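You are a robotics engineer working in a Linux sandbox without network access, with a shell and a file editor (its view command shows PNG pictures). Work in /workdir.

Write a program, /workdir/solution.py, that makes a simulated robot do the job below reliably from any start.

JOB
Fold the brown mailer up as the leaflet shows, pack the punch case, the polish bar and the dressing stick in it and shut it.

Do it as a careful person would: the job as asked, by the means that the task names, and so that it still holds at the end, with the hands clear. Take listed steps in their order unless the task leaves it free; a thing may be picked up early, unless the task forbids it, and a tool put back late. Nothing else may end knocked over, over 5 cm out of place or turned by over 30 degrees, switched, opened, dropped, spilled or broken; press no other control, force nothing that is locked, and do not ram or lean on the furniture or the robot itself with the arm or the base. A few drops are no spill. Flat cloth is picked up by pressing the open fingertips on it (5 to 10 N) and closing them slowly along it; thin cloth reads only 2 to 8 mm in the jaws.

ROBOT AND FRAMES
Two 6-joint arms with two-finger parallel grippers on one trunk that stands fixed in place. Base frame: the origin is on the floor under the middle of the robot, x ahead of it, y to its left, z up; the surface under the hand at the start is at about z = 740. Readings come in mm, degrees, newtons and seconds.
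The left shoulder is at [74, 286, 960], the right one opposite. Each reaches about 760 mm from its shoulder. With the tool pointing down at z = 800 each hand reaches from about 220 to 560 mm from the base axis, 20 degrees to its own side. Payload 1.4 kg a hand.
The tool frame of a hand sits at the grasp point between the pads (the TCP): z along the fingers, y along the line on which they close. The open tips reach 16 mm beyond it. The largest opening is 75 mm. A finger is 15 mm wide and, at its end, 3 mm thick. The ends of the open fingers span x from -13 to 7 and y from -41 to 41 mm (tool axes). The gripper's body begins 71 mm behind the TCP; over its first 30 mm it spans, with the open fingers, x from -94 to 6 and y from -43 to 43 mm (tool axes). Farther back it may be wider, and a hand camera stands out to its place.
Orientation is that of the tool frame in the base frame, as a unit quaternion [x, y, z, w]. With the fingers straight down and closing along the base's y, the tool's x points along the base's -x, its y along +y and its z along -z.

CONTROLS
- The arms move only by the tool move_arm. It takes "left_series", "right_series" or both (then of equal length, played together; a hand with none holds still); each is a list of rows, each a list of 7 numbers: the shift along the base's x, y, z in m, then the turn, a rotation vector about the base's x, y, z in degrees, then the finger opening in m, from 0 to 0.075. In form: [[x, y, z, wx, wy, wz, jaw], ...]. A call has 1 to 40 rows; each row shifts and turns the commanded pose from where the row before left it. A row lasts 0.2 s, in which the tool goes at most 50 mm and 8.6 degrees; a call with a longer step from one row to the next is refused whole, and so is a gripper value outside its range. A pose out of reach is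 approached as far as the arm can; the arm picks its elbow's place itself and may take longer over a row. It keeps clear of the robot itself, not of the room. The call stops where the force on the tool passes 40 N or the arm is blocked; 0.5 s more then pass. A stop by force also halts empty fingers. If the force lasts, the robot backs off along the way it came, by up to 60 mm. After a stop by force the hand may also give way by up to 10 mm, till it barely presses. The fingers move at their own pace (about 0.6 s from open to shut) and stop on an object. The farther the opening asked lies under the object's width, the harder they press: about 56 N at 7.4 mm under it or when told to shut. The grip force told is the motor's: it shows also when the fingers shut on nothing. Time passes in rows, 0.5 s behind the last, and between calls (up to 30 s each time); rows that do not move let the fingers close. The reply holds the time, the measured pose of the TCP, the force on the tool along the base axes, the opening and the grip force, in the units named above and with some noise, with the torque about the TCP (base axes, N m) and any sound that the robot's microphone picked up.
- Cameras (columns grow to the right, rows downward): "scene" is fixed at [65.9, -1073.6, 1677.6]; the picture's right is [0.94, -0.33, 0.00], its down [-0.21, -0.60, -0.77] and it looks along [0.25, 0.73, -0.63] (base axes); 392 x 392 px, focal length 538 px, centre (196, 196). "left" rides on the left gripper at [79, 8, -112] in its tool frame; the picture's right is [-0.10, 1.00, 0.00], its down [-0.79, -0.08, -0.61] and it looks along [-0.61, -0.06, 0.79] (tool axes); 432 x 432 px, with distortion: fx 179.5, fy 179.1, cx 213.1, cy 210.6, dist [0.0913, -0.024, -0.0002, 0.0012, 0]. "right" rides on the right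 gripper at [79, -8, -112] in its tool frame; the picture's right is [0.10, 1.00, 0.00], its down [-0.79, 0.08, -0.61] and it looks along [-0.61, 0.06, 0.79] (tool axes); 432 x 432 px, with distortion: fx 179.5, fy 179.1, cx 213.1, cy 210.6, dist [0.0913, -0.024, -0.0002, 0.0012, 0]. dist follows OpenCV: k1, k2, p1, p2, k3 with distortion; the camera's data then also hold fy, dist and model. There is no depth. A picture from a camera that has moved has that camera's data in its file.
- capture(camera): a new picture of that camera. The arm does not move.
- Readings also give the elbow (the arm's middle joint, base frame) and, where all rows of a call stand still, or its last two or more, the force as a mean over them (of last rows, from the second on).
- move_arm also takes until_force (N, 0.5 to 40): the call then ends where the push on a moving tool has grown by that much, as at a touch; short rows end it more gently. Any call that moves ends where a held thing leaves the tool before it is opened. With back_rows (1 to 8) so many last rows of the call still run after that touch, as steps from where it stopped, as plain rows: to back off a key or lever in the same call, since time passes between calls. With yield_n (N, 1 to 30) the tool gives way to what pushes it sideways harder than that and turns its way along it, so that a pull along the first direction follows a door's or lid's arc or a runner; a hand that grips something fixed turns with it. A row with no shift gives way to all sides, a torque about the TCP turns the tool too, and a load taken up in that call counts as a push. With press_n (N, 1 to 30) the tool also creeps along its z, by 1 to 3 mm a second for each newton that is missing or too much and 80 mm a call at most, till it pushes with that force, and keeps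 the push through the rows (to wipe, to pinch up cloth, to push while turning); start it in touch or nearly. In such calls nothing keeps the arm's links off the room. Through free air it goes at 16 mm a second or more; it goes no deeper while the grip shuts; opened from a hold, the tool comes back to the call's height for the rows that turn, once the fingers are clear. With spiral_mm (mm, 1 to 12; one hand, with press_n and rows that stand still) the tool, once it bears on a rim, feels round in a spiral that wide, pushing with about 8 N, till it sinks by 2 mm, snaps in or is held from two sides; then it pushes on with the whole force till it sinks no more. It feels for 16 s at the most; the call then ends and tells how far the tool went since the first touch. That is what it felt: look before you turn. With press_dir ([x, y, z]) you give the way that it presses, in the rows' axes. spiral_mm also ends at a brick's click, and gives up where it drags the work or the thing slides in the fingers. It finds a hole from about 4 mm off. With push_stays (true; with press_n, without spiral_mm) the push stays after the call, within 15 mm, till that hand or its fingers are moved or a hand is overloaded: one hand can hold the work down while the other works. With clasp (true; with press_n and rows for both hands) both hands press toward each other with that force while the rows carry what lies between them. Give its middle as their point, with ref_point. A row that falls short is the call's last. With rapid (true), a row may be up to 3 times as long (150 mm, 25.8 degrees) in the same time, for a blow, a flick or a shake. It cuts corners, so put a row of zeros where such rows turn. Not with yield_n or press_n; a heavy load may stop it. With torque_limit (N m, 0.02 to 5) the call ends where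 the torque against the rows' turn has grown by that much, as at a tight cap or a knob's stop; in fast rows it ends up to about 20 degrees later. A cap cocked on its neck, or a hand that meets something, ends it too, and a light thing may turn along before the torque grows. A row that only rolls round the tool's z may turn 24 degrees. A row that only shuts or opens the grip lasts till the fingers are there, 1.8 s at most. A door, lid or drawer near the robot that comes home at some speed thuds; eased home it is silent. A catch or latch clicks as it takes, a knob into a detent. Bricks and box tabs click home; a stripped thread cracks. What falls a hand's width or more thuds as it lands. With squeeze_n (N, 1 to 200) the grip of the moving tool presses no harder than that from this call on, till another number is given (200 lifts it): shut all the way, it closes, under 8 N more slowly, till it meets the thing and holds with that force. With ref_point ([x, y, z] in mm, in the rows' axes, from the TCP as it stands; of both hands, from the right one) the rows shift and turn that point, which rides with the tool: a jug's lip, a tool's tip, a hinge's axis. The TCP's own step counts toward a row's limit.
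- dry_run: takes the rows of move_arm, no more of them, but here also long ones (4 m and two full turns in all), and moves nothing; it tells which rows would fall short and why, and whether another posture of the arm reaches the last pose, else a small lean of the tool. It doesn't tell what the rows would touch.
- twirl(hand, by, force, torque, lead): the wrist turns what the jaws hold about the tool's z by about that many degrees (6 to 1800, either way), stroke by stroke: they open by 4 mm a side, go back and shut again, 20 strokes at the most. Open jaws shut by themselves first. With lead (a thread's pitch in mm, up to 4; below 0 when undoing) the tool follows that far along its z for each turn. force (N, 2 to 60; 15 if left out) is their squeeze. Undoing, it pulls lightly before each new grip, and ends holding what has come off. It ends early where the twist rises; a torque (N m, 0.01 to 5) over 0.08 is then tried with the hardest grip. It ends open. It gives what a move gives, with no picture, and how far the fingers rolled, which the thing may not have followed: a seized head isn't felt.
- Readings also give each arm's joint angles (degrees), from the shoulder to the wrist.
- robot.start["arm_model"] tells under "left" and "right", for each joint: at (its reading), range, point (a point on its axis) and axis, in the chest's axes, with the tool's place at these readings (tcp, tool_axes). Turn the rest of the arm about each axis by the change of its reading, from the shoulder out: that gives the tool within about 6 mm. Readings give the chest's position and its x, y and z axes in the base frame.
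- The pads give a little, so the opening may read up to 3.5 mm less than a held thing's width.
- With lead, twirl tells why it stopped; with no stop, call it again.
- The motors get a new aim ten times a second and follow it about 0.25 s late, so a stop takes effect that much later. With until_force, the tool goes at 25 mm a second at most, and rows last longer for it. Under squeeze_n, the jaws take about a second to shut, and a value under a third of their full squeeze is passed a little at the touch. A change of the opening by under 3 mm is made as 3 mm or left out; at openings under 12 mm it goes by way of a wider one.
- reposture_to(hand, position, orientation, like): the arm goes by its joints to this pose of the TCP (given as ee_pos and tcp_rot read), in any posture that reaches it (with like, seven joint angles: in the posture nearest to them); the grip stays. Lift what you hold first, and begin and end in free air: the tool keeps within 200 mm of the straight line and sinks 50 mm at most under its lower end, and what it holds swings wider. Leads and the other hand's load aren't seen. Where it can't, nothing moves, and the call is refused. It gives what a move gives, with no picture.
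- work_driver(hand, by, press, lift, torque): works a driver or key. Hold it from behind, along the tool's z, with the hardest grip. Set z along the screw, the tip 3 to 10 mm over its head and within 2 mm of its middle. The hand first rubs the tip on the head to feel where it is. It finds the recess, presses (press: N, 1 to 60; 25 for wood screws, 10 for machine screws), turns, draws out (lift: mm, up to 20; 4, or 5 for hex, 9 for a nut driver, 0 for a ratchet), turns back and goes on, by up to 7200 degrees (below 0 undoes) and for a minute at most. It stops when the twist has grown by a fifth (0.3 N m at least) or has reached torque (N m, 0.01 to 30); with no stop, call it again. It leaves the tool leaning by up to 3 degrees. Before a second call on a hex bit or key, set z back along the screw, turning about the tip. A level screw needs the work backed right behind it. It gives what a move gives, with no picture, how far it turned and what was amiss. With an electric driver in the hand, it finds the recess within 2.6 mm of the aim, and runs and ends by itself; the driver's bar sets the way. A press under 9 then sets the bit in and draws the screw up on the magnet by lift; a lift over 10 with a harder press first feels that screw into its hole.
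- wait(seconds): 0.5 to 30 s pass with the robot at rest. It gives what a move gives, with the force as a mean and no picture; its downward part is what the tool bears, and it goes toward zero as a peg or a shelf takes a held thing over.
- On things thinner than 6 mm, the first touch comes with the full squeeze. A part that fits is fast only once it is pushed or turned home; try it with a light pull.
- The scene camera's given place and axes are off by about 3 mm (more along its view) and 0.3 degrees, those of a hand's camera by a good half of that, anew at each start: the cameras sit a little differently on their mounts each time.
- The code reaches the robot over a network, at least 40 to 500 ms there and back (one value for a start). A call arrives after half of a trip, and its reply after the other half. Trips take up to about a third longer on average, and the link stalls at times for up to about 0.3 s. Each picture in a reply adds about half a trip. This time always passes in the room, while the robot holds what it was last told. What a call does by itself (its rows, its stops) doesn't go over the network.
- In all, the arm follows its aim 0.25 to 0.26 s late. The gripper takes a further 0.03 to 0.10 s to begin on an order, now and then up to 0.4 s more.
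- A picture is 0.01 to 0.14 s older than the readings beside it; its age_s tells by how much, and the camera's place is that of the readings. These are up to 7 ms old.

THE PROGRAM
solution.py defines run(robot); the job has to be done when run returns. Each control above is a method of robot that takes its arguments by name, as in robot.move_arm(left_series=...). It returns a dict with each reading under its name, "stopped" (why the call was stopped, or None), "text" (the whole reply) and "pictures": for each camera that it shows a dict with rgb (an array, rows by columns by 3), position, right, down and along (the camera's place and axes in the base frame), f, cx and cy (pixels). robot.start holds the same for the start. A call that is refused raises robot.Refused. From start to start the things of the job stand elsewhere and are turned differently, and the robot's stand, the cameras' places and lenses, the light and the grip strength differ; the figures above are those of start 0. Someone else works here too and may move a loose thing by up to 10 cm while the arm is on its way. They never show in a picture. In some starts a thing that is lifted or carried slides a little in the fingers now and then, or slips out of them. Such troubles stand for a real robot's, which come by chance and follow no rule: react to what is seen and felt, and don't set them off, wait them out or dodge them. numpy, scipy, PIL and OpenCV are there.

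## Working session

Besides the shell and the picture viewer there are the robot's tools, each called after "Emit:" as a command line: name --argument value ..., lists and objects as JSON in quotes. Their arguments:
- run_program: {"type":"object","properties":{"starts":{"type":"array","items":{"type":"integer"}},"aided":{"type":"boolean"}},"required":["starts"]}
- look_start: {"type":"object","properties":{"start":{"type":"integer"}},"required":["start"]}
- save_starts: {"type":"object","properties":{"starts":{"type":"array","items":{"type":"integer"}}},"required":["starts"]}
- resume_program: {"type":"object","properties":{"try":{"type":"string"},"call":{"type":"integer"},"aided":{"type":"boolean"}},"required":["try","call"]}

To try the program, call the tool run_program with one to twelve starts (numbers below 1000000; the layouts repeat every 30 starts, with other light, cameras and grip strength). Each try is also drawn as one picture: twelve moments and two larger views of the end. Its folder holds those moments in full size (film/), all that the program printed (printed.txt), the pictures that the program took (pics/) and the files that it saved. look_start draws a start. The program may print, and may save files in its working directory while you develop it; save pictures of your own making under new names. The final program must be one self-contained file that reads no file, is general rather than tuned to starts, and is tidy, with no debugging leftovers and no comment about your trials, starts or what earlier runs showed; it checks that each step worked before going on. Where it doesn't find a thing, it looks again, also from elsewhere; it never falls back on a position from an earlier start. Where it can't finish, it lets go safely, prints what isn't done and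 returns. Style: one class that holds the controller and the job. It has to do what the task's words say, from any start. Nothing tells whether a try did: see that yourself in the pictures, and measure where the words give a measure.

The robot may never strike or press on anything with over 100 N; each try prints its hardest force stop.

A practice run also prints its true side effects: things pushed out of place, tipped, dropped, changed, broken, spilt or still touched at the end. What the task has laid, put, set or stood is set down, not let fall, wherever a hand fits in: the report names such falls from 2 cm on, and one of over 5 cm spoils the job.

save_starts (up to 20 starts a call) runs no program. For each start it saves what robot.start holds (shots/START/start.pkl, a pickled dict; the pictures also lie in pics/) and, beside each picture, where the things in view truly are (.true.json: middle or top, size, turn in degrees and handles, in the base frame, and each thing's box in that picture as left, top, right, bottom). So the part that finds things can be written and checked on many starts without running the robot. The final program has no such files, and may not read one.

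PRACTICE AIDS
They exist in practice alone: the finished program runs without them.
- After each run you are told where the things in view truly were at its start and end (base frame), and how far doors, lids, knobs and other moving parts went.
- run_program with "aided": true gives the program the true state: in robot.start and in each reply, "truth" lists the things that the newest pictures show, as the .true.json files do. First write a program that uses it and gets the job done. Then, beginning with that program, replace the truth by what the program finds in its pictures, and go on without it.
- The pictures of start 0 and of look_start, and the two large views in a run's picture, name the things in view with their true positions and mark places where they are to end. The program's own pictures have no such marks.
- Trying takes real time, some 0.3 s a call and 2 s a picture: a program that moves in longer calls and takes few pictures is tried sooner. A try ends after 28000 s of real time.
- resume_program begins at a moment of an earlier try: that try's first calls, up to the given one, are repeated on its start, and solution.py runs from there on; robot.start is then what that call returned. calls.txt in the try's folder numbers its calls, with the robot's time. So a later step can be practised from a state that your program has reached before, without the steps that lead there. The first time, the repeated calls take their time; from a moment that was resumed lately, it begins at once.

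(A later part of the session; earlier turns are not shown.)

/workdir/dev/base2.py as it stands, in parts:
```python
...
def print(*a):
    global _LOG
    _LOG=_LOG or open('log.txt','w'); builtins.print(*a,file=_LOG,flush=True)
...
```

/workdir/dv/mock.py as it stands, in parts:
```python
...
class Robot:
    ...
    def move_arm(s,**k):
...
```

```bash
cd /workdir && ls runs | tail -12; cat mk.sh res.sh sm.sh mv.sh; cat dv/dev.py dv/r2.py v/j.py; ./sm.sh 119 x | grep -A3 start60 | cut -c1-1500
```

```text
117_start54
117_start55
117_start57
118_start54
119_start58
119_start59
119_start60
119_start61
119_start62
119_start63
119_start64
119_start65
#!/bin/bash
cd /workdir; cat "$@" > solution.py; python3 -c "import ast;ast.parse(open('solution.py').read())"
#!/bin/bash
# res.sh RUN CALL [extra files]: build for resume_program
cd /workdir; python3 -c "
import pickle,zlib,base64
R=pickle.load(open('runs/$1/rec.pkl','rb')); print('STATE =',repr(base64.b64encode(zlib.compress(R['states'][$2])).decode()))" > v/state.py
./mk.sh src/*.py dv/dev.py dv/r2.py v/state.py "${@:3}"
#!/bin/bash
# sm.sh PREFIX: one line of steps for each try, with the tracker's misses
cd /workdir; python3 - $1 <<'PY'
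import sys,re,glob,itertools
S={'take the blank to where I ':'>','move the ':'s:',' aside':'','see whether there is room to ':'?','crease the front wall':'CF','raise the front wall':'RF','raise the back wall':'RB','fold the left ears in':'EL','fold the right ears in':'ER','stand the front wall up':'SF','square the front wall':'SQ','press the front wall over':'PF','stand the back wall up':'SB','crease the left wall':'CL','crease the right wall':'CR','seat the first wall':'SEAT','roll the right wall in':'WR','roll the left wall in':'WL','pack the ':'p:','bend the left wing':'GL','bend the right wing':'GR','bend the tuck flap':'T','shut the lid':'LID','punch case':'pu','polish bar':'po','dressing stick':'dr'}
for d in sorted(glob.glob(f'runs/{sys.argv[1]}*')):
    out=[]; last=''
    for l in open(d+'/log.txt'):
        if m:=re.match(r'== (\d+) t=(\d+) (.*)',l):
            w=m[3]
            for a,b in S.items(): w=w.replace(a,b)
            out.append(f'{w}@{m[1]}')
        elif m:=re.match(r' +look .*off truth \[(.*)\] at \[.*\] (.*)',l):
            e=[float(x) for x in m[1].split()]
            if len(sys.argv)<3 and m[2].strip() and '(' in m[2] or 'again' in m[2]: out[-1]+='{'+m[2].strip()+'}'
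        elif not re.match(r' +(>|!!|pack)|cal|DONE',l): last=l.strip()[:100] or last
    print(d[5:],' '.join(out),last,open(d+'/printed.txt').read().strip()[:400].replace('\n',' | '))
PY
#!/bin/bash
# mv.sh RUN a b: moves and truth changes between two calls
cd /workdir; (cat runs/$1/moves.txt; grep -E '^ +(>|!!)' runs/$1/log.txt | sed -E 's/^ +(>|!!) ([0-9]+)/\2   =>/' | cut -c1-120) | awk -v a=$2 -v b=$3 '$1>=a && $1<=b' | sort -s -n -k1,1


import pickle, builtins, time, traceback, sys
np.set_printoptions(precision=1, suppress=True, linewidth=200)
_LOG = []
def log(*a):
    _LOG or _LOG.append(open('log.txt', 'w')); builtins.print(*a, file=_LOG[0], flush=True)
def short(n): return n if isinstance(n, str) else 'lr'[n[1] < 0] + ''.join(w[:2] for w in n[0].split())
def crease_of(name):
    side = 1 if 'left' in name else -1 if 'right' in name else 0
    for key in ('front ear', 'back ear', 'wing', 'outer', 'top', 'inner', 'tuck', 'lid', 'front', 'back'):
        if key in name: return (key, side) if side else key
def read_truth(things):
    T = {t['name']: t for t in things}; m = T.get('brown mailer')
    place = m and np.array([*m['centre'][:2], (m['yaw'] + 270) % 360 - 180])
    angles = {crease_of(n): t['now'] for n, t in T.items() if 'now' in t and 'mailer' in n}
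    packs = {n: np.array([*t['centre'], t['yaw'], t['tilt']]) for n, t in T.items() if n in PACKS}
    return place, angles, packs, m and m['tilt']
class Spy:
    def __init__(s, robot): s.r = robot; s.start = robot.start; s.Refused = robot.Refused; s.n = 0; s.place = None; s.angles = dict(FLAT); s.packs = {}; s.told = dict(FLAT); s.toldplace = np.zeros(3); s.t = 0; s.take(s.start)
    def take(s, r):
        s.t = r.get('time', s.t)
        if 'truth' not in r: return
        place, angles, packs, tilt = read_truth(r['truth']); s.angles.update(angles); s.packs.update(packs); s.tilt = tilt
        if place is not None: s.place = place
        ch = [f'{short(k)}={v:.0f}' for k, v in s.angles.items() if abs(v - s.told[k]) > 2.5]
        s.told.update({k: v for k, v in s.angles.items() if abs(v - s.told[k]) > 2.5})
        if s.place is not None and abs((s.place - s.toldplace) * [1, 1, 2]).max() > 3: s.toldplace = s.place; ch.append(f'm={s.place.astype(int)}')
        if tilt and tilt > 3: ch.append(f'tilt={tilt}')
        if ch: log(f'   > {s.n}', *ch)
    def __getattr__(s, name):
        def call(**k):
            r = getattr(s.r, name)(**k); s.n += 1; s.take(r)
            extra = [l[:110] for l in r['text'].split('\n') if l and not l.startswith(('stops so far', 'left_', 'right_', 'chest', 'time', 'left joints', 'right joints'))]
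            if name != 'capture' and extra: log(f'   !! {s.n}', extra)
            return r
        return call
class Dev(Packer):
    def __init__(s, robot):
        s.record = []; s.lag = []; s.scenes = []; s.looks = []; s.gauge = None; s.states = {}; s.moves = open('moves.txt', 'w'); super().__init__(Spy(robot))
    def shoot(s, side):
        shot = super().shoot(side); r = s.robot
        s.record.append(dict(n=r.n, side=side, q=shot[1], mount=shot[3:], meta={k: v for k, v in shot[2].items() if k != 'rgb'}, png=cv2.imencode('.png', shot[2]['rgb'])[1], truth=(r.place, dict(r.angles), dict(r.packs)), belief=(s.place.copy(), dict(s.angles)), error=s.error, jaw=s.opening(side), where=[f.name for f in traceback.extract_stack()[-7:-1]]))
        return shot
    def travel(s, side, *a, **k):
        super().travel(side, *a, **k)
        if k.get('hold'): s.lag += [(h, s.joints_to(h, s.aim[h]), s.joints(h), s.trend[h].copy()) for h in (SIDES if k.get('other') else [side])]
    EXTRA = [(440, 150, 1010, 14, 12, 0, 75), (360, 230, 930, 10, 22, -75, 75), (290, 130, 900, 25, 15, -20, 75)]
    def calibrate(s, shots):
        ok = super().calibrate(shots); s.gauge = s.robot.place is not None and (s.place.copy(), s.robot.place.copy()); log('cal', ok, s.place, s.robot.place); return ok
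    def mapped(s, p):
        a, b = s.gauge; d = a[2] - b[2]; return np.r_[rz(d)[:2, :2] @ (p[:2] - b[:2]) + a[:2], p[2] + d]
    STOP, LIMIT, SNAP, SNAPCAM = (), 9, (), ()
    KEEP = 'error aim sent trend trim clicks place angles packs packed clicked locked lead stations floor tries gauge'.split()
    def snapshot(s):
        d = {k: getattr(s, k) for k in s.KEEP}; d['aim'] = {h: tuple(p) for h, p in s.aim.items()}; r = s.robot
        s.states[r.n] = pickle.dumps((d, (r.n, r.place, r.angles, r.packs)))
    def restore(s, blob):
        import base64, zlib
        d, (r) = pickle.loads(zlib.decompress(base64.b64decode(blob))); s.__dict__.update(d); s.aim = {h: Pose(*p) for h, p in s.aim.items()}
        s.robot.n, s.robot.place, s.robot.angles, s.robot.packs = r; s.get_ready = lambda: None
    def play(s, steps, squeeze=None):
        st = [f for f in traceback.extract_stack()[:-1] if f.name not in ('move', 'travel', 'play', 'work', '<lambda>', 'both', 'run')]
        try: super().play(steps, squeeze)
        finally:
            back = rz(-s.place[2]); out = []
            for h in steps:
                p, a = s.pose(h), steps[h][-1]; tip = lambda p: back @ (p.tcp + p.axes @ TIP - mailer_frame(s.place)[1])
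                out.append(f"{HAND[h][0]} at{tip(a).round().astype(int)} e{tip(p) - tip(a)} r{(back @ rot_vector(p.axes @ a.axes.T)).round().astype(int)} F{(back @ s.reading[HAND[h] + '_force']).round().astype(int)} j{s.opening(h):.1f}/{s.reading[HAND[h] + '_gripper_force']:.0f}")
            s.moves.write(re.sub(r'\[ ', '[', re.sub(' +', ' ', f"{s.robot.n} {st[-1].name}:{st[-1].lineno} " + ' '.join(out))) + '\n'); s.moves.flush()
        if st[-1].name in s.SNAP:
            for h in s.SNAPCAM or steps: s.shoot(h) if h else s.scene()
    def next_step(s):
        s.snapshot(); st = super().next_step(); log(f'== {s.robot.n} t={s.robot.t:.0f}', st and st[0])
        return None if st and (any(w in st[0] for w in s.STOP) or s.tries[st[0]] >= s.LIMIT) else st
    def look_for(s, name):
        super().look_for(name); t = s.robot.packs.get(name); log('   pack', name[:5], s.packs[name], 'true', t)
    def sees_pack(s, name, side, pose):
        was = s.packs[name]; ok = super().sees_pack(name, side, pose); t = s.robot.packs.get(name)
        if traceback.extract_stack()[-2].name == 'grip_pack': log('   pack hover', name[:5], ok, s.packs[name] - was, t is not None and s.gauge and s.packs[name] - s.mapped(t[[0, 1, 3]]))
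        return ok
    def scene(s):
        p = s.robot.capture(camera='scene')['pictures']['scene']
        s.scenes.append(dict(n=s.robot.n, meta={k: v for k, v in p.items() if k != 'rgb'}, png=cv2.imencode('.png', p['rgb'])[1]))
    def look(s, before, troubled=False):
        first = len(s.record); was = s.place; t = time.process_time()
        try: super().look(before, troubled)
        finally:
            r = s.robot; aided = r.place is not None; truth = s.mapped(r.place) if aided and s.gauge else s.place
            if aided: off = ' '.join(f'{short(n)}={v:.0f}({r.angles[n]:.0f})' for n, v in s.angles.items() if abs(v - r.angles[n]) > (2.5 if n in ('front', 'back') else 5) and n[1] not in s.locked)
            else: off = ' '.join(f'{short(n)}={v:.0f}' for n, v in s.angles.items() if abs(v - before[n]) > 2.5)
            log('   look', s.place, 'off truth', s.place - truth, 'at', s.place.round().astype(int), off, f'again{len(s.record) - first}' * (len(s.record) - first > 6))
            s.looks.append(dict(first=first, count=len(s.record) - first, place=s.place, truth=truth, locked=list(s.locked), packed=list(s.packed), before=before, angles=dict(s.angles), cpu=time.process_time() - t)); s.save()
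    def save(s): pickle.dump(dict(record=s.record, lag=s.lag, error=s.error, scenes=s.scenes, looks=s.looks, gauge=s.gauge, floor=s.floor, stations=s.stations, lead=s.lead, states=s.states), open('rec.pkl', 'wb'))
def run(robot):
    d = Dev(robot)
    try:
        if 'STATE' in globals(): d.restore(STATE)
        else: d.scene()
        job(d); log('DONE', dict(d.tries))
    except Exception: log(traceback.format_exc()[-300:]); d.let_go()
    finally: d.save()
def job(d): d.work()
def job(d): d.LIMIT=5; d.work()
119_start60 s:po@47 s:dr@71 s:dr@88 >CF@107 CF@123 RF@141 >RB@165 RB@181 RB@200 >EL@228 EL@244 ER@278 SB@305 CL@322 ?CL@343 CL@359 CR@377 SQ@395 WR@412{rfrea=103(85) rwi=0(41)} SQ@466{rfrea=103(87) rwi=1(41)} ?WR@483{rfrea=104(87) rwi=1(41)} >WR@499{rfrea=103(87) rwi=1(41)} WR@515{rwi=1(48) rto=49(43)} ?WR@563{rwi=1(48)} WR@579{rfrea=98(86) rwi=2(50)} ?WR@627{rfrea=99(86) rwi=2(50)} >WR@643{rfrea=98(86) rwi=2(50)} WR@659{rfrea=99(85) rwi=2(49) rto=49(44)} SQ@708{rfrea=99(87) rwi=2(49)} ?WR@725{rfrea=99(87) rwi=3(49)} >WR@741{rfrea=99(87) rwi=3(49)} WR@757{rfrea=99(84) rwi=4(49) rto=48(42)} SQ@806{rfrea=99(86) rwi=5(49) rto=47(42)} ?WR@823{rfrea=100(86) rwi=5(49)} >WR@839{rfrea=99(86) rwi=5(49)} WR@855  Trouble as I crease the left wall: the arm was stopped: stopped in row 8 (left hand): the force on the tool passed its limit at 40 N (the readings are from after the stop); the commanded pose is now the measured one
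119_start61 s:pu@47 s:po@68 s:dr@90 s:dr@111 >CF@133 >CF@149 CF@165 RF@183 >RB@207 RB@223 >EL@248 EL@264 ER@291 SB@316 CL@333 CR@351 SQ@370 WR@387{rfrea=82(90) rbaea=84(90) rto=63(90) rin=112(90)} WL@426{lfrea=82(90) lbaea=96(90) lto=77(89) lin=110(90)} SEAT@460 p:pu@482 p:po@512 p:po@532 p:dr@558 GL@585 GR@608 T@632 LID@656 None@679  
119_start62 s:dr@47 >CF@67 CF@83 RF@101 >RB@128 RB@144 >EL@172 EL@188 ER@215 CL@243 CR@262 SQ@280 WR@297{rfrea=104(90) rbaea=105(90) rto=70(89) rin=105(90)} WL@343{lfrea=82(90) lbaea=81(90) lto=56(90) lin=96(90)} SEAT@378 p:pu@401 p:po@428 p:dr@458 GL@489 GR@512 T@532 LID@559 None@583  
119_start63 s:pu@47 s:dr@67 >CF@85 CF@101 RF@119 >RB@143 RB@159 >EL@186 EL@202 ER@230 CL@255 CR@273 SQ@291 WR@308{rfrea=104(90) rbaea=102(90) rto=70(90) rin=103(90)} WL@347{lfrea=81(90) lbaea=80(90) lto=77(90) lin=100(90)} SEAT@382 p:pu@404 p:po@435 p:dr@465 GL@492 GR@513 T@533 LID@556{tuck=81(88)} None@578  
```

```bash
cd /workdir && ls runs/119_start60 runs/119_start60/film; cut -c1-260 runs/119_start60/log.txt | head -90
```

```text
runs/119_start60:
calls.txt
film
film.png
log.txt
moves.txt
pics
printed.txt
rec.pkl
solution.py

runs/119_start60/film:
00_0s.png
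01_32s.png
02_101s.png
03_145s.png
04_238s.png
05_345s.png
06_540s.png
07_747s.png
08_928s.png
09_1089s.png
10_1343s.png
11_1544s.png
   > 0 m=[332  -8  21]
cal True [332.  -10.   20.5] [332.  -8.  21.]
   pack punch [409.1 294.3  32. ] true [407. 297. 748.  33.   0.]
   pack polis [ 501.3 -265.8   91.4] true [ 504. -263.  748.   91.    0.]
   pack dress [ 563.7 -449.1   46. ] true [ 567. -447.  748.   46.    0.]
== 47 t=75 move the polish bar aside
   pack hover polis True [ 2.  -0.1 -2.1] [ 1.4  0.6 -1.2]
   pack polis [ 521.2 -336.3   92.7] true [ 525. -334.  748.   93.    0.]
   look [331.8 -10.1  20.5] off truth [-0.2 -0.1 -0.1] at [332 -10  20]  
== 71 t=113 move the dressing stick aside
   pack dress [ 518.2 -502.    45.4] true [ 522. -500.  748.   46.    0.]
   look [331.8 -10.1  20.5] off truth [-0.2 -0.1 -0.1] at [332 -10  20]  
== 88 t=140 move the dressing stick aside
   pack dress [ 504.  -487.8   48. ] true [ 508. -484.  748.   48.    0.]
   look [331.7 -10.   20.5] off truth [-0.3 -0.1 -0. ] at [332 -10  20]  
== 107 t=169 take the blank to where I crease the front wall
   > 111 m=[374 -35  22]
   look [373.5 -37.4  21.4] off truth [-0.3 -0.1 -0.1] at [374 -37  21]  
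== 123 t=196 crease the front wall
   > 129 front=40
   > 130 front=12
   look [372.1 -38.   21.2] off truth [ 0.3  0.3 -0.3] at [372 -38  21]  
== 141 t=231 raise the front wall
   > 149 front=80
   > 150 front=135
   > 151 lfrea=-4 rfrea=-4
   > 153 front=147 lfrea=-21 rfrea=-21
   > 154 front=107 lfrea=-8 rfrea=-8 m=[378 -34  23]
   > 155 front=84
   look [378.8 -35.3  22.5] off truth [1.  0.1 0. ] at [379 -35  23]  
== 165 t=277 take the blank to where I raise the back wall
   > 169 front=87 m=[357 -43   5]
   > 170 front=84
   look [357.3 -45.2   4.7] off truth [ 0.6 -0.   0.1] at [357 -45   5]  
== 181 t=313 raise the back wall
   > 188 back=3
   look [354.5 -47.    3.8] off truth [-0.2  0.1  0.3] at [354 -47   4]  
== 200 t=355 raise the back wall
   > 209 back=62 rbaea=-9
   > 212 back=57 lbaea=5
   > 214 rbaea=-1
   > 215 back=148 lbaea=-36 rbaea=-26
   > 216 back=85 lbaea=-14 lwi=6 m=[381 -60  18]
   > 217 back=79 lwi=2 rou=3
   > 219 rbaea=-11
   look [381.2 -61.1  18. ] off truth [0.6 1.3 0.5] at [381 -61  18]  
== 228 t=418 take the blank to where I fold the left ears in
   > 232 front=88 rou=-0 m=[388   0   1]
   > 233 front=84
   look [388.4  -2.2   0.2] off truth [ 0.3  0.2 -0.3] at [388  -2   0]  
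== 244 t=455 fold the left ears in
   > 256 back=73 lbaea=133
   > 257 back=70 lbaea=166
   > 258 lbaea=87
   > 264 front=79 lfrea=141
   > 265 lfrea=165
   > 266 lfrea=87
   look [388.3  -2.    0.3] off truth [ 0.2  0.5 -0.2] at [388  -2   0]  
== 278 t=530 fold the right ears in
   > 286 rbaea=134
   > 287 rbaea=169
   > 288 rbaea=89
   > 291 rfrea=142
   > 292 rfrea=165
   > 293 rfrea=87
   look [388.3  -2.2   0.2] off truth [ 0.2  0.3 -0.3] at [388  -2   0]  
== 305 t=597 stand the back wall up
   > 309 back=86 lbaea=90
   > 311 back=80 lbaea=87
   look [388.4  -2.3   0.2] off truth [ 0.3  0.1 -0.3] at [388  -2   0]  
== 322 t=628 crease the left wall
   !! 329 ['stopped in row 8 (left hand): the force on the tool passed its limit at 40 N (the readings are from after the ']
   look [388.4  -2.1   0.2] off truth [ 0.3  0.3 -0.3] at [388  -2   0]  
== 343 t=661 see whether there is room to crease the left wall
   pack punch [415.2 303.3  29.3] true [414. 306. 748.  31.   0.]
   pack polis [ 521.1 -336.9   92.7] true [ 525. -334.  748.   93.    0.]
   pack dress [ 504.  -487.1   46.6] true [ 508. -484.  748.   48.    0.]
   look [388.4  -2.2   0.2] off truth [ 0.3  0.2 -0.3] at [388  -2   0]  
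== 359 t=687 crease the left wall
   > 364 lin=3
   > 365 lfrea=90 lin=41
   > 366 lin=15
   > 367 lfrea=87
   look [388.4  -0.4   0. ] off truth [0.2 0.1 0.5] at [388   0   0]  
== 377 t=718 crease the right wall
   > 382 rin=3
   > 383 rfrea=90 rin=41
   > 384 rin=15
   > 385 rfrea=87
   look [388.6  -1.    0.1] off truth [0.5 0.4 0.6] at [389  -1   0]  
```

```bash
cd /workdir && ./mv.sh 119_start60 322 330 | cut -c1-200; ./mv.sh 119_start60 395 456 | cut -c1-200; ./mv.sh 119_start60 515 552 | cut -c1-200
```

```text
323 crease_side:1243 l at[-42 215 120] e[0.3 -0.3 1.6] r[0 0 0] F[4 1 0] j74.9/0
324 pinch:965 l at[-34 219 30] e[-0.7 1.6 3.1] r[0 0 0] F[0 1 2] j74.9/0
325 pinch:966 l at[-34 219 8] e[-0.7 1. 3.4] r[0 0 0] F[0 0 3] j74.9/0
326 settle:784 l at[-34 219 8] e[-0.5 0.1 3.2] r[0 0 0] F[-2 1 5] j74.9/0
327 settle:784 l at[-34 219 8] e[-0.7 -0.6 2.2] r[0 0 0] F[-1 0 8] j74.9/0
328 settle:784 l at[-34 219 8] e[-0.9 -0.4 1.8] r[0 0 0] F[-1 1 8] j74.9/0
329 pinch:968 l at[-34 219 0] e[-1.7 3.5 2.7] r[2 0 0] F[0 1 2] j74.9/0
329   => ['stopped in row 8 (left hand): the force on the tool passed its limit at 40 N (the readings are from after the
330 grip:787 l at[-36 222 2] e[0.4 -0.1 0.3] r[0 0 0] F[1 2 3] j74.9/0
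396 take_ear:1145 l at[-62 96 103] e[1.3 -2.5 1.4] r[0 0 0] F[5 -4 -1] j39.9/0
397 take_ear:1146 l at[-35 96 49] e[-2.5 -0. -2.6] r[0 1 0] F[-5 3 2] j39.9/0
398 grip:787 l at[-35 96 49] e[-0.5 -1.5 -3.1] r[0 0 0] F[-1 -1 0] j2.7/14
398   => lfrea=90
399 set_wall:1151 l at[-22 96 40] e[-4.8 -0.8 -0.2] r[0 1 0] F[-3 2 4] j2.7/14
399   => front=89
400 grip:787 l at[-22 96 40] e[-4.5 -0.9 -0.5] r[0 1 0] F[-2 0 4] j2.3/56
401 grip:787 l at[-22 96 40] e[-9.3 3.6 -9.1] r[1 2 0] F[-1 0 0] j40.3/0
401   => front=85 lfrea=87
402 leave_ear:1156 l at[-38 96 98] e[1.3 -1.8 -1. ] r[0 0 0] F[0 1 -2] j40.3/0
403 both_to:806 l at[-18 191 190] e[2.1 -2.1 1.4] r[0 0 0] F[5 0 0] j74.9/0 r at[-19 -189 190] e[-1.1 2.2 -1.3] r[0 0 0] F[-2 1 0] j74.9/0
404 both_to:806 l at[-28 231 190] e[-0.5 -0.9 -1.3] r[0 0 0] F[1 1 1] j74.9/0 r at[-29 -229 190] e[0.7 -0.8 1.7] r[0 0 0] F[2 0 1] j74.9/0
407 both_to:806 l at[-98 131 160] e[1.4 0.4 -0.3] r[0 0 0] F[2 0 1] j74.9/0 r at[-99 -129 160] e[1.1 -1.1 0.2] r[0 0 0] F[1 1 0] j74.9/0
410 both_to:806 l at[-18 191 190] e[-0.2 0.2 -0.9] r[0 0 0] F[-3 -1 -1] j74.9/0 r at[-19 -189 190] e[-1.8 -0.5 1.9] r[0 0 0] F[-3 1 -1] j74.9/0
413 roll_side:1217 r at[-12 -270 60] e[0.2 2.5 2.6] r[0 0 0] F[-1 2 1] j0.0/43
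414 take_ear:1145 l at[0 96 98] e[-1.1 -1.6 0.4] r[0 0 0] F[-1 2 2] j39.9/0
415 take_ear:1146 l at[33 96 48] e[0.5 0.7 -0.9] r[0 0 0] F[-3 2 1] j39.9/0
416 grip:787 l at[33 96 48] e[2.1 -0.2 -1.5] r[0 0 0] F[-1 0 1] j2.7/15
416   => lbaea=90
417 set_wall:1151 l at[34 96 48] e[0.7 -1.3 -1.9] r[0 0 0] F[2 -2 3] j2.7/14
418 grip:787 l at[34 96 48] e[0.8 -1. -2.1] r[0 0 0] F[0 0 4] j2.7/15
419 lift_side:1193 r at[-12 -262 7] e[0.5 0.7 0.8] r[0 0 0] F[0 0 2] j0.0/43
420 lift_side:1194 r at[-12 -235 6] e[2.1 -4.3 1.3] r[0 0 -1] F[2 -4 0] j0.0/43
421 lift_side:1195 r at[7 -102 127] e[0.4 0.4 0.9] r[0 0 0] F[1 -1 0] j0.0/43
421   => lbaea=96 rou=71 rto=8 rin=29 m=[380  11  -5]
422 set_wall:1151 l at[22 96 40] e[4.4 3.3 1.6] r[0 -1 1] F[3 -1 2] j2.7/14
422   => back=90
423 grip:787 l at[22 96 40] e[4.3 3.2 1.5] r[0 -1 1] F[2 0 2] j2.7/14
424 lift_side:1199 r at[16 -128 102] e[-2.2 1.5 -1.2] r[0 1 0] F[0 0 1] j74.9/0
424   => rou=76 rin=25
425 lift_side:1200 r at[1 -76 46] e[5.9 -14.9 -2. ] r[-1 0 -3] F[-1 -5 5] j52.4/4
425   => rwi=5 rou=88 rto=79 rin=72 m=[382  11  -3]
426   => lbaea=89 rwi=38 rin=86 m=[398  10   5]
426   => ['stopped in row 3 (right hand): the held thing left the tool; the commanded pose is now the measured one']
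427 roll_side:1224 r at[0 -96 20] e[0.7 1.8 3.6] r[0 0 1] F[-1 -1 5] j12.2/11
427   => lbaea=85 rfrea=90 rto=69 rin=111 m=[403   6   9]
428 grip:787 r at[0 -96 20] e[0.3 2.3 3.8] r[-1 0 2] F[-4 -4 5] j10.3/53
428   => front=82
429 press_tabs:1256 r at[10 -95 17] e[-2.7 -1.8 4.5] r[-1 0 1] F[-6 -5 7] j13.3/6
429   => rto=66 rin=114 m=[405   4  11]
430 press_tabs:1257 r at[10 -95 13] e[-2.2 -0.1 8.5] r[-1 0 2] F[-4 -2 13] j12.2/32
431 press_tabs:1259 r at[10 -95 17] e[-3.6 -0.6 2.7] r[-1 0 2] F[-7 -7 12] j12.2/28
432 press_tabs:1259 r at[10 -95 16] e[-3.5 -1.6 3.1] r[-2 0 2] F[-10 -8 23] j12.2/28
433 press_tabs:1259 r at[10 -95 15] e[-4.9 -2.5 1.2] r[-2 1 2] F[-7 -3 25] j12.2/28
434 press_tabs:1259 r at[10 -95 13] e[-7.2 -3.8 1.4] r[-2 1 2] F[-5 -4 31] j12.2/27
435 press_tabs:1262 r at[10 -95 12] e[-2.4 0.4 9.6] r[-2 0 2] F[-5 -5 10] j12.2/28
436 grip:787 r at[10 -95 12] e[-2.4 3.4 9.5] r[-1 0 3] F[-5 -5 10] j10.6/56
437 press_tabs:1256 r at[10 -95 17] e[-0.5 -0.5 4.1] r[-1 0 2] F[-3 -1 2] j12.9/2
437   => rto=63
438 press_tabs:1257 r at[10 -95 13] e[-1. 0.6 7.6] r[-1 0 2] F[-6 -5 12] j11.8/30
438   => rin=117
439 press_tabs:1259 r at[10 -95 17] e[-1.7 -0.4 3.2] r[-1 0 2] F[-4 -2 12] j11.8/28
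440 press_tabs:1259 r at[10 -95 16] e[-2. -1.1 3.3] r[-1 0 3] F[-4 -4 21] j11.8/28
441 press_tabs:1259 r at[10 -95 15] e[-3.3 -1.1 2.1] r[-1 1 3] F[-3 -4 27] j11.4/28
442 press_tabs:1259 r at[10 -95 13] e[-5.5 -2.2 0.4] r[-2 1 3] F[-4 -5 30] j11.4/27
443 press_tabs:1262 r at[10 -95 12] e[-0.9 1.3 8.8] r[-1 0 3] F[-5 -4 14] j11.4/27
444 grip:787 r at[10 -95 12] e[-1. 1.7 8.9] r[-1 0 3] F[-5 -6 13] j10.6/56
445 press_tabs:1256 r at[10 -95 17] e[-0.5 0.3 2.7] r[-1 0 2] F[-3 -2 1] j14.1/2
446 press_tabs:1257 r at[10 -95 13] e[-0.2 -0.2 6.6] r[-1 0 2] F[-4 -3 11] j12.2/19
447 press_tabs:1259 r at[10 -95 16] e[-1.2 -0.1 2.7] r[-1 0 2] F[1 -2 13] j12.2/18
448 press_tabs:1259 r at[10 -95 14] e[-1.9 -0.6 3.3] r[-1 0 2] F[-3 -3 20] j12.2/18
449 press_tabs:1259 r at[10 -95 14] e[-2.4 -2.3 1.2] r[-1 1 2] F[-4 -2 26] j12.2/18
450 press_tabs:1259 r at[10 -95 11] e[-4.4 -3. 1.1] r[-2 1 2] F[-5 -5 31] j12.2/18
451 press_tabs:1262 r at[10 -95 12] e[0.3 0.5 7.8] r[-1 0 2] F[-2 -2 5] j12.2/18
452 roll_side:1235 r at[5 -80 63] e[-12.8 -6. -14.5] r[-3 2 2] F[0 1 2] j66.1/0
452   => rou=82 rto=45 rin=72 m=[399   3   7]
453 grip:787 r at[5 -80 63] e[-12.9 -6. -14.8] r[-3 2 2] F[1 1 2] j74.9/0
453   => rfrea=87
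454 roll_side:1238 r at[-51 -134 126] e[-4.4 -1.1 -2.3] r[-1 0 2] F[0 2 2] j74.9/0
454   => rfrea=85 rin=70
455 grip:787 l at[22 96 40] e[-12.1 4.5 -9.3] r[1 3 -1] F[0 -1 1] j39.5/0
455   => back=80
456 leave_ear:1156 l at[-19 96 84] e[-3. 1.8 -1.6] r[1 0 -1] F[2 -2 1] j39.5/0
456   => rou=52
516 roll_side:1217 r at[-7 -294 92] e[-0.9 2.5 1.7] r[0 0 0] F[-5 5 2] j74.9/0
517 take_ear:1145 l at[2 96 99] e[1.3 0.6 -1.4] r[0 0 0] F[0 2 1] j39.9/0
518 take_ear:1146 l at[35 96 49] e[1.9 -0.8 0.3] r[0 0 0] F[3 -3 -2] j39.9/0
519 grip:787 l at[35 96 49] e[2.3 -0.9 0.1] r[0 0 0] F[-1 1 0] j2.7/14
519   => lbaea=90
520 set_wall:1151 l at[22 96 40] e[5.4 -1.7 3.8] r[0 -1 1] F[3 -1 1] j2.7/14
520   => back=89
521 grip:787 l at[22 96 40] e[5.2 -1.7 3.5] r[0 -1 1] F[1 0 3] j2.3/56
522 push_side:1211 r at[-5 -182 89] e[1.8 0.5 1.3] r[0 0 0] F[0 -3 3] j74.9/0
523 push_side:1212 r at[1 -70 79] e[0.2 -4. -2.1] r[-1 0 -1] F[-2 -3 2] j74.9/0
523   => lbaea=93 rfrea=88 rou=80 m=[386   7  -2]
524 roll_side:1224 r at[0 -96 20] e[9.6 7.2 25.1] r[-4 -5 4] F[-9 3 14] j34.2/52
524   => lbaea=86 rwi=82 rou=90 rto=56 rin=90 m=[399   2   6]
525 grip:787 r at[0 -96 20] e[9.7 7.1 25.1] r[-4 -5 4] F[-8 3 15] j34.2/52
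526 press_tabs:1256 r at[10 -95 17] e[10.9 3. 27.4] r[-5 -5 5] F[-11 -2 15] j33.8/51
526   => lbaea=83 m=[405  -1   9]
527 press_tabs:1257 r at[10 -95 13] e[11.5 2.9 30.6] r[-5 -5 4] F[-11 0 20] j33.8/52
528 press_tabs:1259 r at[10 -95 40] e[9. 2.9 5.8] r[-4 -4 5] F[-1 2 6] j34.2/52
529 press_tabs:1259 r at[10 -95 41] e[7.2 2.3 2.5] r[-4 -3 5] F[-2 2 9] j34.2/52
530 press_tabs:1259 r at[10 -95 40] e[6.7 1.9 2.9] r[-5 -4 5] F[-3 3 17] j34.2/52
531 press_tabs:1259 r at[10 -95 39] e[6.4 0.5 2.1] r[-5 -4 4] F[-6 3 20] j33.8/52
532 press_tabs:1262 r at[10 -95 12] e[13.9 1.9 30.2] r[-5 -6 4] F[-13 -2 19] j33.8/51
532   => rfrea=91 rin=93
533 grip:787 r at[10 -95 12] e[14. 2.1 30.3] r[-5 -6 4] F[-11 -1 19] j34.2/52
534 press_tabs:1256 r at[10 -95 17] e[14.1 1.8 25.6] r[-5 -6 4] F[-7 0 11] j34.2/52
535 press_tabs:1257 r at[10 -95 13] e[14.3 1.7 29. ] r[-5 -6 4] F[-11 -1 18] j34.2/52
535   => rbaea=92
536 press_tabs:1259 r at[10 -95 38] e[11.5 1.9 5.8] r[-4 -4 5] F[-1 3 6] j34.2/52
536   => m=[409  -1  10]
537 press_tabs:1259 r at[10 -95 40] e[9.7 1.4 3. ] r[-5 -4 5] F[-1 4 10] j34.2/52
538 press_tabs:1259 r at[10 -95 39] e[8.7 0.6 3.1] r[-5 -4 4] F[-4 2 16] j34.2/52
539 press_tabs:1259 r at[10 -95 38] e[7.8 -0.8 1.4] r[-5 -4 4] F[-5 3 20] j34.2/52
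540 press_tabs:1262 r at[10 -95 12] e[12.8 1. 29.8] r[-5 -5 4] F[-15 -4 20] j34.2/54
541 grip:787 r at[10 -95 12] e[12.9 1.1 29.8] r[-5 -5 4] F[-14 -3 19] j34.2/53
542 press_tabs:1256 r at[10 -95 17] e[13.1 1.3 25.1] r[-5 -5 4] F[-8 -1 10] j34.2/52
543 press_tabs:1257 r at[10 -95 13] e[13.3 1.4 28.5] r[-5 -5 4] F[-11 -1 18] j34.2/53
544 press_tabs:1259 r at[10 -95 38] e[10.5 1.3 5.1] r[-5 -4 4] F[0 3 5] j34.2/53
545 press_tabs:1259 r at[10 -95 39] e[8.8 0.3 2.8] r[-5 -4 4] F[-3 4 11] j34.2/53
546 press_tabs:1259 r at[10 -95 37] e[7.8 0.1 3.2] r[-5 -4 4] F[-4 3 17] j34.2/52
547 press_tabs:1259 r at[10 -95 37] e[7.8 -0.3 2.7] r[-5 -4 4] F[-6 2 20] j34.2/52
548 press_tabs:1262 r at[10 -95 12] e[12. 0.4 29.2] r[-5 -5 3] F[-9 0 19] j34.2/52
549 roll_side:1235 r at[5 -80 63] e[-11.9 -7.7 -15.7] r[-3 3 0] F[-1 0 2] j66.5/0
549   => rfrea=88 rbaea=89 rou=78 rto=45 rin=73 m=[402  -1   8]
550 grip:787 r at[5 -80 63] e[-9.6 -6.6 -13.3] r[-2 2 0] F[1 1 1] j74.9/0
550   => rou=74
551 roll_side:1238 r at[-51 -134 126] e[-0.5 1.6 2.2] r[0 0 0] F[5 3 -1] j74.9/0
551   => lbaea=88 rwi=48 m=[396   2   4]
552 grip:787 l at[22 96 40] e[-11.4 8.3 -11.1] r[2 3 0] F[-1 0 1] j40.3/0
552   => back=80
```

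View /workdir/runs/119_start60/film.png

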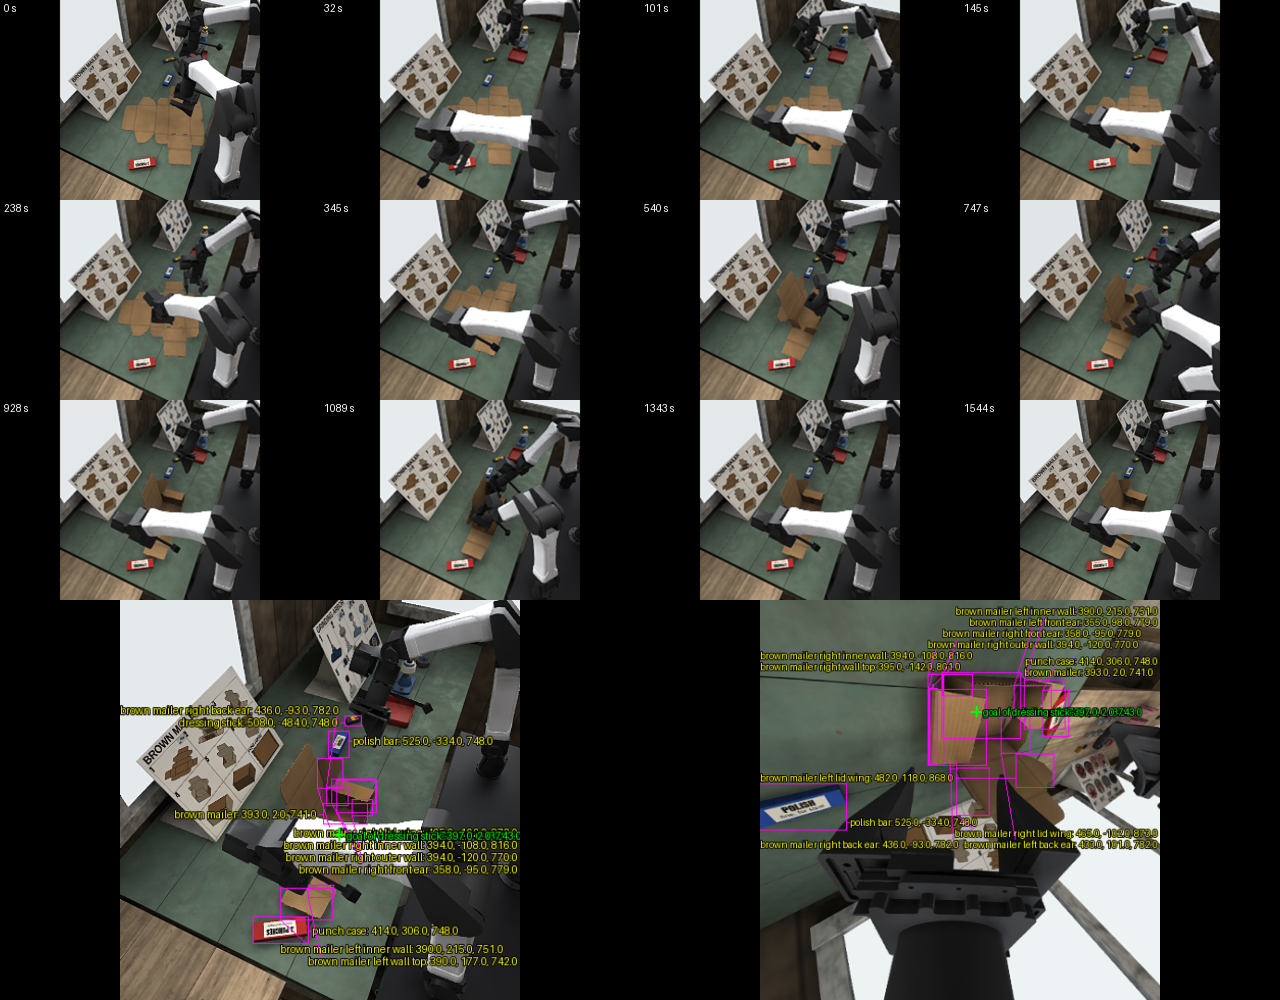

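```bash
cd /workdir && sed -n '398,402p;416,424p' runs/119_start60/calls.txt | cut -c1-330; for r in runs/119_* runs/118* runs/117*; do echo $r $(grep -A1 set_wall $r/moves.txt | grep grip: | sed -E 's/^([0-9]+).* j([0-9.]+\/[0-9]+).*/\1:\2/' | head -12); done; cat v/yaw.py; python3 v/yaw.py 119
```

```text
398 760.6 s move_arm
399 762.5 s move_arm
400 763.5 s move_arm
401 765.2 s move_arm
402 766.2 s move_arm
416 790.2 s move_arm
417 792.0 s move_arm
418 793.0 s move_arm
419 794.3 s move_arm
420 795.8 s move_arm
421 800.2 s move_arm
422 802.1 s move_arm
423 803.1 s move_arm
424 804.6 s move_arm
runs/119_start58 293:2.1/50 311:2.1/50 316:2.1/50 348:8.8/50
runs/119_start59 240:2.1/50 294:2.1/50 312:2.1/50 317:2.1/51 349:8.8/50
runs/119_start60 310:2.3/56 400:2.3/56 418:2.7/15 423:2.7/14 471:2.3/56 521:2.3/56 585:2.3/56 665:2.3/56 713:2.3/56 763:2.7/14 811:2.3/56
runs/119_start61 321:2.2/56 375:2.2/56 393:2.2/56 398:2.2/56 432:8.6/56
runs/119_start62 285:2.2/50 303:2.2/49 308:2.2/50 349:9.0/50
runs/119_start63 296:2.4/25 314:2.1/59 319:2.1/59 353:8.8/58
runs/119_start64 282:2.2/51 338:2.2/51 356:2.2/51 361:2.2/51 392:9.0/52
runs/119_start65 286:1.9/51 304:2.2/50 309:2.2/51 341:9.0/51
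runs/118_start54 373:2.1/60 378:2.1/60 410:8.7/60
runs/117_start53 310:2.5/14 367:2.5/14 385:2.1/54 390:2.1/56 422:8.7/55
runs/117_start54 301:2.6/15 355:2.0/60 373:2.6/16 378:2.6/16 429:2.1/60 463:2.6/15 510:2.5/23 560:2.0/60 624:2.1/60 688:8.8/25
runs/117_start55 317:2.2/60 335:2.2/60 340:2.2/60 374:9.0/30
runs/117_start57 348:2.3/54 366:2.3/54 371:2.3/54 403:8.7/54
import sys,pickle,glob,re,numpy as np
for p in sys.argv[1:]:
  for d in sorted(glob.glob(f'/workdir/runs/{p}*')):
    R=pickle.load(open(d+'/rec.pkl','rb')); L=open(d+'/log.txt').read().split('\n'); out=[]
    for i,l in enumerate(L):
        if m:=re.match(r'== (\d+) t=\d+ roll the (\w+) wall',l):
            p0=pickle.loads(R['states'][int(m[1])])[1][1]; s=m[2][0]; o=f'{s}:{p0[2]:.1f}'
            for k in L[i+1:i+9]:
                if k.startswith('   look'): break
                y=re.search(r'm=\[ *(\S+) +(\S+) +(\S+)\]',k); w=re.search(s+r'ou=(\d+)',k)
                if y or w: o+=f" {'ou'+w[1] if w else ''}{'y'+y[3] if y else ''}"
            out.append(o)
    print(d[14:],' | '.join(out[:2]))
119_start58 r:1.0 y1 ou74 ou79 ou88 | l:3.0 ou74 ou78 ou88 y2
119_start59 r:0.0 ou72y-3 ou77 ou88 | l:0.0 y0 ou76 ou80 ou88 y0
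119_start60 r:1.0 ou71y-5 ou76 ou88y-3 y5 y9 | r:1.0 ou80y-2 ou90y6 y9 y10
119_start61 r:0.0 ou73y-3 ou77 ou88 | l:0.0 ou76y-1 ou80 ou88 y-1
119_start62 r:0.0 ou73y-2 ou78 ou88 | l:1.0 y1 ou76 ou80 ou88
119_start63 r:0.0 ou72y-4 ou77 ou86 ou90 | l:-1.0 y-1 ou74 ou80 ou88
119_start64 r:1.0 y1 ou70y-4 ou75 ou90 y-2 | l:-1.0 ou75 ou79 ou88 y-2
119_start65 r:0.0 ou74y-3 ou79 ou90y-5 y-3 | l:-1.0 ou74 ou78 ou89 y-1
```

```bash
cd /workdir && cat > solution.py <<'EOF'
def run(robot):
    def g(n, jaw=0, **k):
        r = robot.move_arm(left_series=[[0]*6+[jaw]]*n, **k)
        print(n, jaw, k, r['time'], r['left_gripper_width'], r['left_gripper_force'])
    g(2, squeeze_n=200); g(4); g(4, squeeze_n=200); g(1, squeeze_n=200)
    g(3, squeeze_n=30); g(3, squeeze_n=200)
    g(3, squeeze_n=12); g(3, squeeze_n=200)
    g(3, squeeze_n=6); g(3, squeeze_n=200)
    g(3, squeeze_n=12); g(3, squeeze_n=40); g(3, squeeze_n=12); g(3, squeeze_n=60)
    g(3, squeeze_n=9); g(3, squeeze_n=200)
EOF
```

```text
(no output)
```

Emit:
resume_program --try "runs/119_start60" --call 417

```text
start 60: the program ran to its end; ended at 812 s after 16 calls; force stops 1, the hardest at 40 N; side effects: parcel left back ear is still touched; picture: runs/120_start60/film.png
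truly, at the start (base frame, mm): brown mailer middle [332.0, -8.0, 741.0], turned -69.0 degrees; punch case middle [407.0, 297.0, 748.0], turned 33.0 degrees; brown mailer inside top [336.0, -7.0, 743.0], turned -69.0 degrees; polish bar middle [504.0, -263.0, 748.0], turned 91.0 degrees; dressing stick middle [567.0, -447.0, 748.0], turned 46.0 degrees; brown mailer left front ear middle [201.0, 72.0, 741.0], turned to -0.0 degrees (shut 90.0, open 0.0); brown mailer front wall middle [243.0, -42.0, 741.0], turned to -0.0 degrees (shut 90.0, open 0.0); brown mailer left outer wall middle [284.0, 118.0, 741.0], turned to -0.0 degrees (shut 90.0, open 0.0); brown mailer right inner wall middle [408.0, -208.0, 741.0], turned to 0.0 degrees (shut 90.0, open 0.0); brown mailer right wall top middle [394.0, -171.0, 741.0], turned to 0.0 degrees (shut 90.0, open 0.0); brown mailer left wall top middle [269.0, 155.0, 741.0], turned to 0.0 degrees (shut 90.0, open 0.0); brown mailer right front ear middle [287.0, -155.0, 741.0], turned to -0.0 degrees (shut 90.0, open 0.0); brown mailer right outer wall middle [380.0, -134.0, 741.0], turned to -0.0 degrees (shut 90.0, open 0.0); brown mailer left back ear middle [376.0, 139.0, 741.0], turned to 0.0 degrees (shut 90.0, open 0.0); brown mailer back wall middle [421.0, 26.0, 741.0], turned to -0.0 degrees (shut 90.0, open 0.0); brown mailer left inner wall middle [255.0, 192.0, 741.0], turned to 0.0 degrees (shut 90.0, open 0.0)
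truly, at the end (base frame, mm): brown mailer middle [388.0, 0.0, 741.0], turned -89.0 degrees; punch case middle [414.0, 306.0, 748.0], turned 31.0 degrees; brown mailer inside top [392.0, 0.0, 743.0], turned -89.0 degrees; polish bar middle [525.0, -334.0, 748.0], turned 93.0 degrees; dressing stick middle [508.0, -484.0, 748.0], turned 48.0 degrees; brown mailer left back ear middle [427.0, 96.0, 781.0], turned to 90.0 degrees (shut 90.0, open 0.0); brown mailer left front ear middle [351.0, 96.0, 779.0], turned to 86.6 degrees (shut 90.0, open 0.0); brown mailer left outer wall middle [387.0, 135.0, 742.0], turned to 0.1 degrees (shut 90.0, open 0.0); brown mailer left lid wing middle [470.0, 115.0, 870.0], turned to 1.2 degrees (shut 90.0, open 0.0); brown mailer right inner wall middle [390.0, -213.0, 750.0], turned to 15.0 degrees (shut 90.0, open 0.0); brown mailer left wall top middle [387.0, 175.0, 742.0], turned to -1.0 degrees (shut 90.0, open 0.0); brown mailer back wall middle [454.0, 1.0, 778.0], turned to 79.2 degrees (shut 90.0, open 0.0); brown mailer right wall top middle [390.0, -175.0, 742.0], turned to -1.1 degrees (shut 90.0, open 0.0); brown mailer lid middle [471.0, 1.0, 870.0], turned to 0.5 degrees (shut 90.0, open 0.0); brown mailer left inner wall middle [386.0, 213.0, 750.0], turned to 15.1 degrees (shut 90.0, open 0.0); brown mailer front wall middle [326.0, 0.0, 778.0], turned to 84.5 degrees (shut 90.0, open 0.0)
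truly, parts that move: brown mailer left front ear turns from 90 (shut) to 0 (open) degrees: -0 at the start, -20.8 to 165.3 on the way, 86.6 at the end; brown mailer front wall turns from 90 (shut) to 0 (open) degrees: -0 at the start, -0 to 146.9 on the way, 84.5 at the end; brown mailer left outer wall turns from 90 (shut) to 0 (open) degrees: -0 at the start, -0.1 to 1.6 on the way, 0.1 at the end; brown mailer right inner wall turns from 90 (shut) to 0 (open) degrees: 0 at the start, 0 to 41.1 on the way, 15 at the end; brown mailer right wall top turns from 90 (shut) to 0 (open) degrees: 0 at the start, -1.1 to 1.3 on the way, -1.1 at the end; brown mailer left wall top turns from 90 (shut) to 0 (open) degrees: 0 at the start, -1.1 to 0.5 on the way, -1 at the end; brown mailer right front ear turns from 90 (shut) to 0 (open) degrees: -0 at the start, -20.8 to 164.6 on the way, 86.8 at the end; brown mailer right outer wall turns from 90 (shut) to 0 (open) degrees: -0 at the start, -0.1 to 3 on the way, 0.1 at the end
2 0 {'squeeze_n': 200} 793.0 2.7 14.2
4 0 {} 794.5 2.7 14.6
4 0 {'squeeze_n': 200} 795.9 2.7 14.2
1 0 {'squeeze_n': 200} 796.8 2.7 15.0
3 0 {'squeeze_n': 30} 798.0 2.3 29.2
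3 0 {'squeeze_n': 200} 799.2 2.3 56.1
3 0 {'squeeze_n': 12} 800.5 2.7 14.4
3 0 {'squeeze_n': 200} 801.7 2.3 56.5
3 0 {'squeeze_n': 6} 803.0 2.7 9.6
3 0 {'squeeze_n': 200} 804.2 2.3 55.4
3 0 {'squeeze_n': 12} 805.5 2.7 14.5
3 0 {'squeeze_n': 40} 806.7 2.3 32.1
3 0 {'squeeze_n': 12} 808.0 2.7 12.8
3 0 {'squeeze_n': 60} 809.2 2.3 56.4
3 0 {'squeeze_n': 9} 810.4 2.7 12.5
3 0 {'squeeze_n': 200} 811.7 2.3 56.2
```

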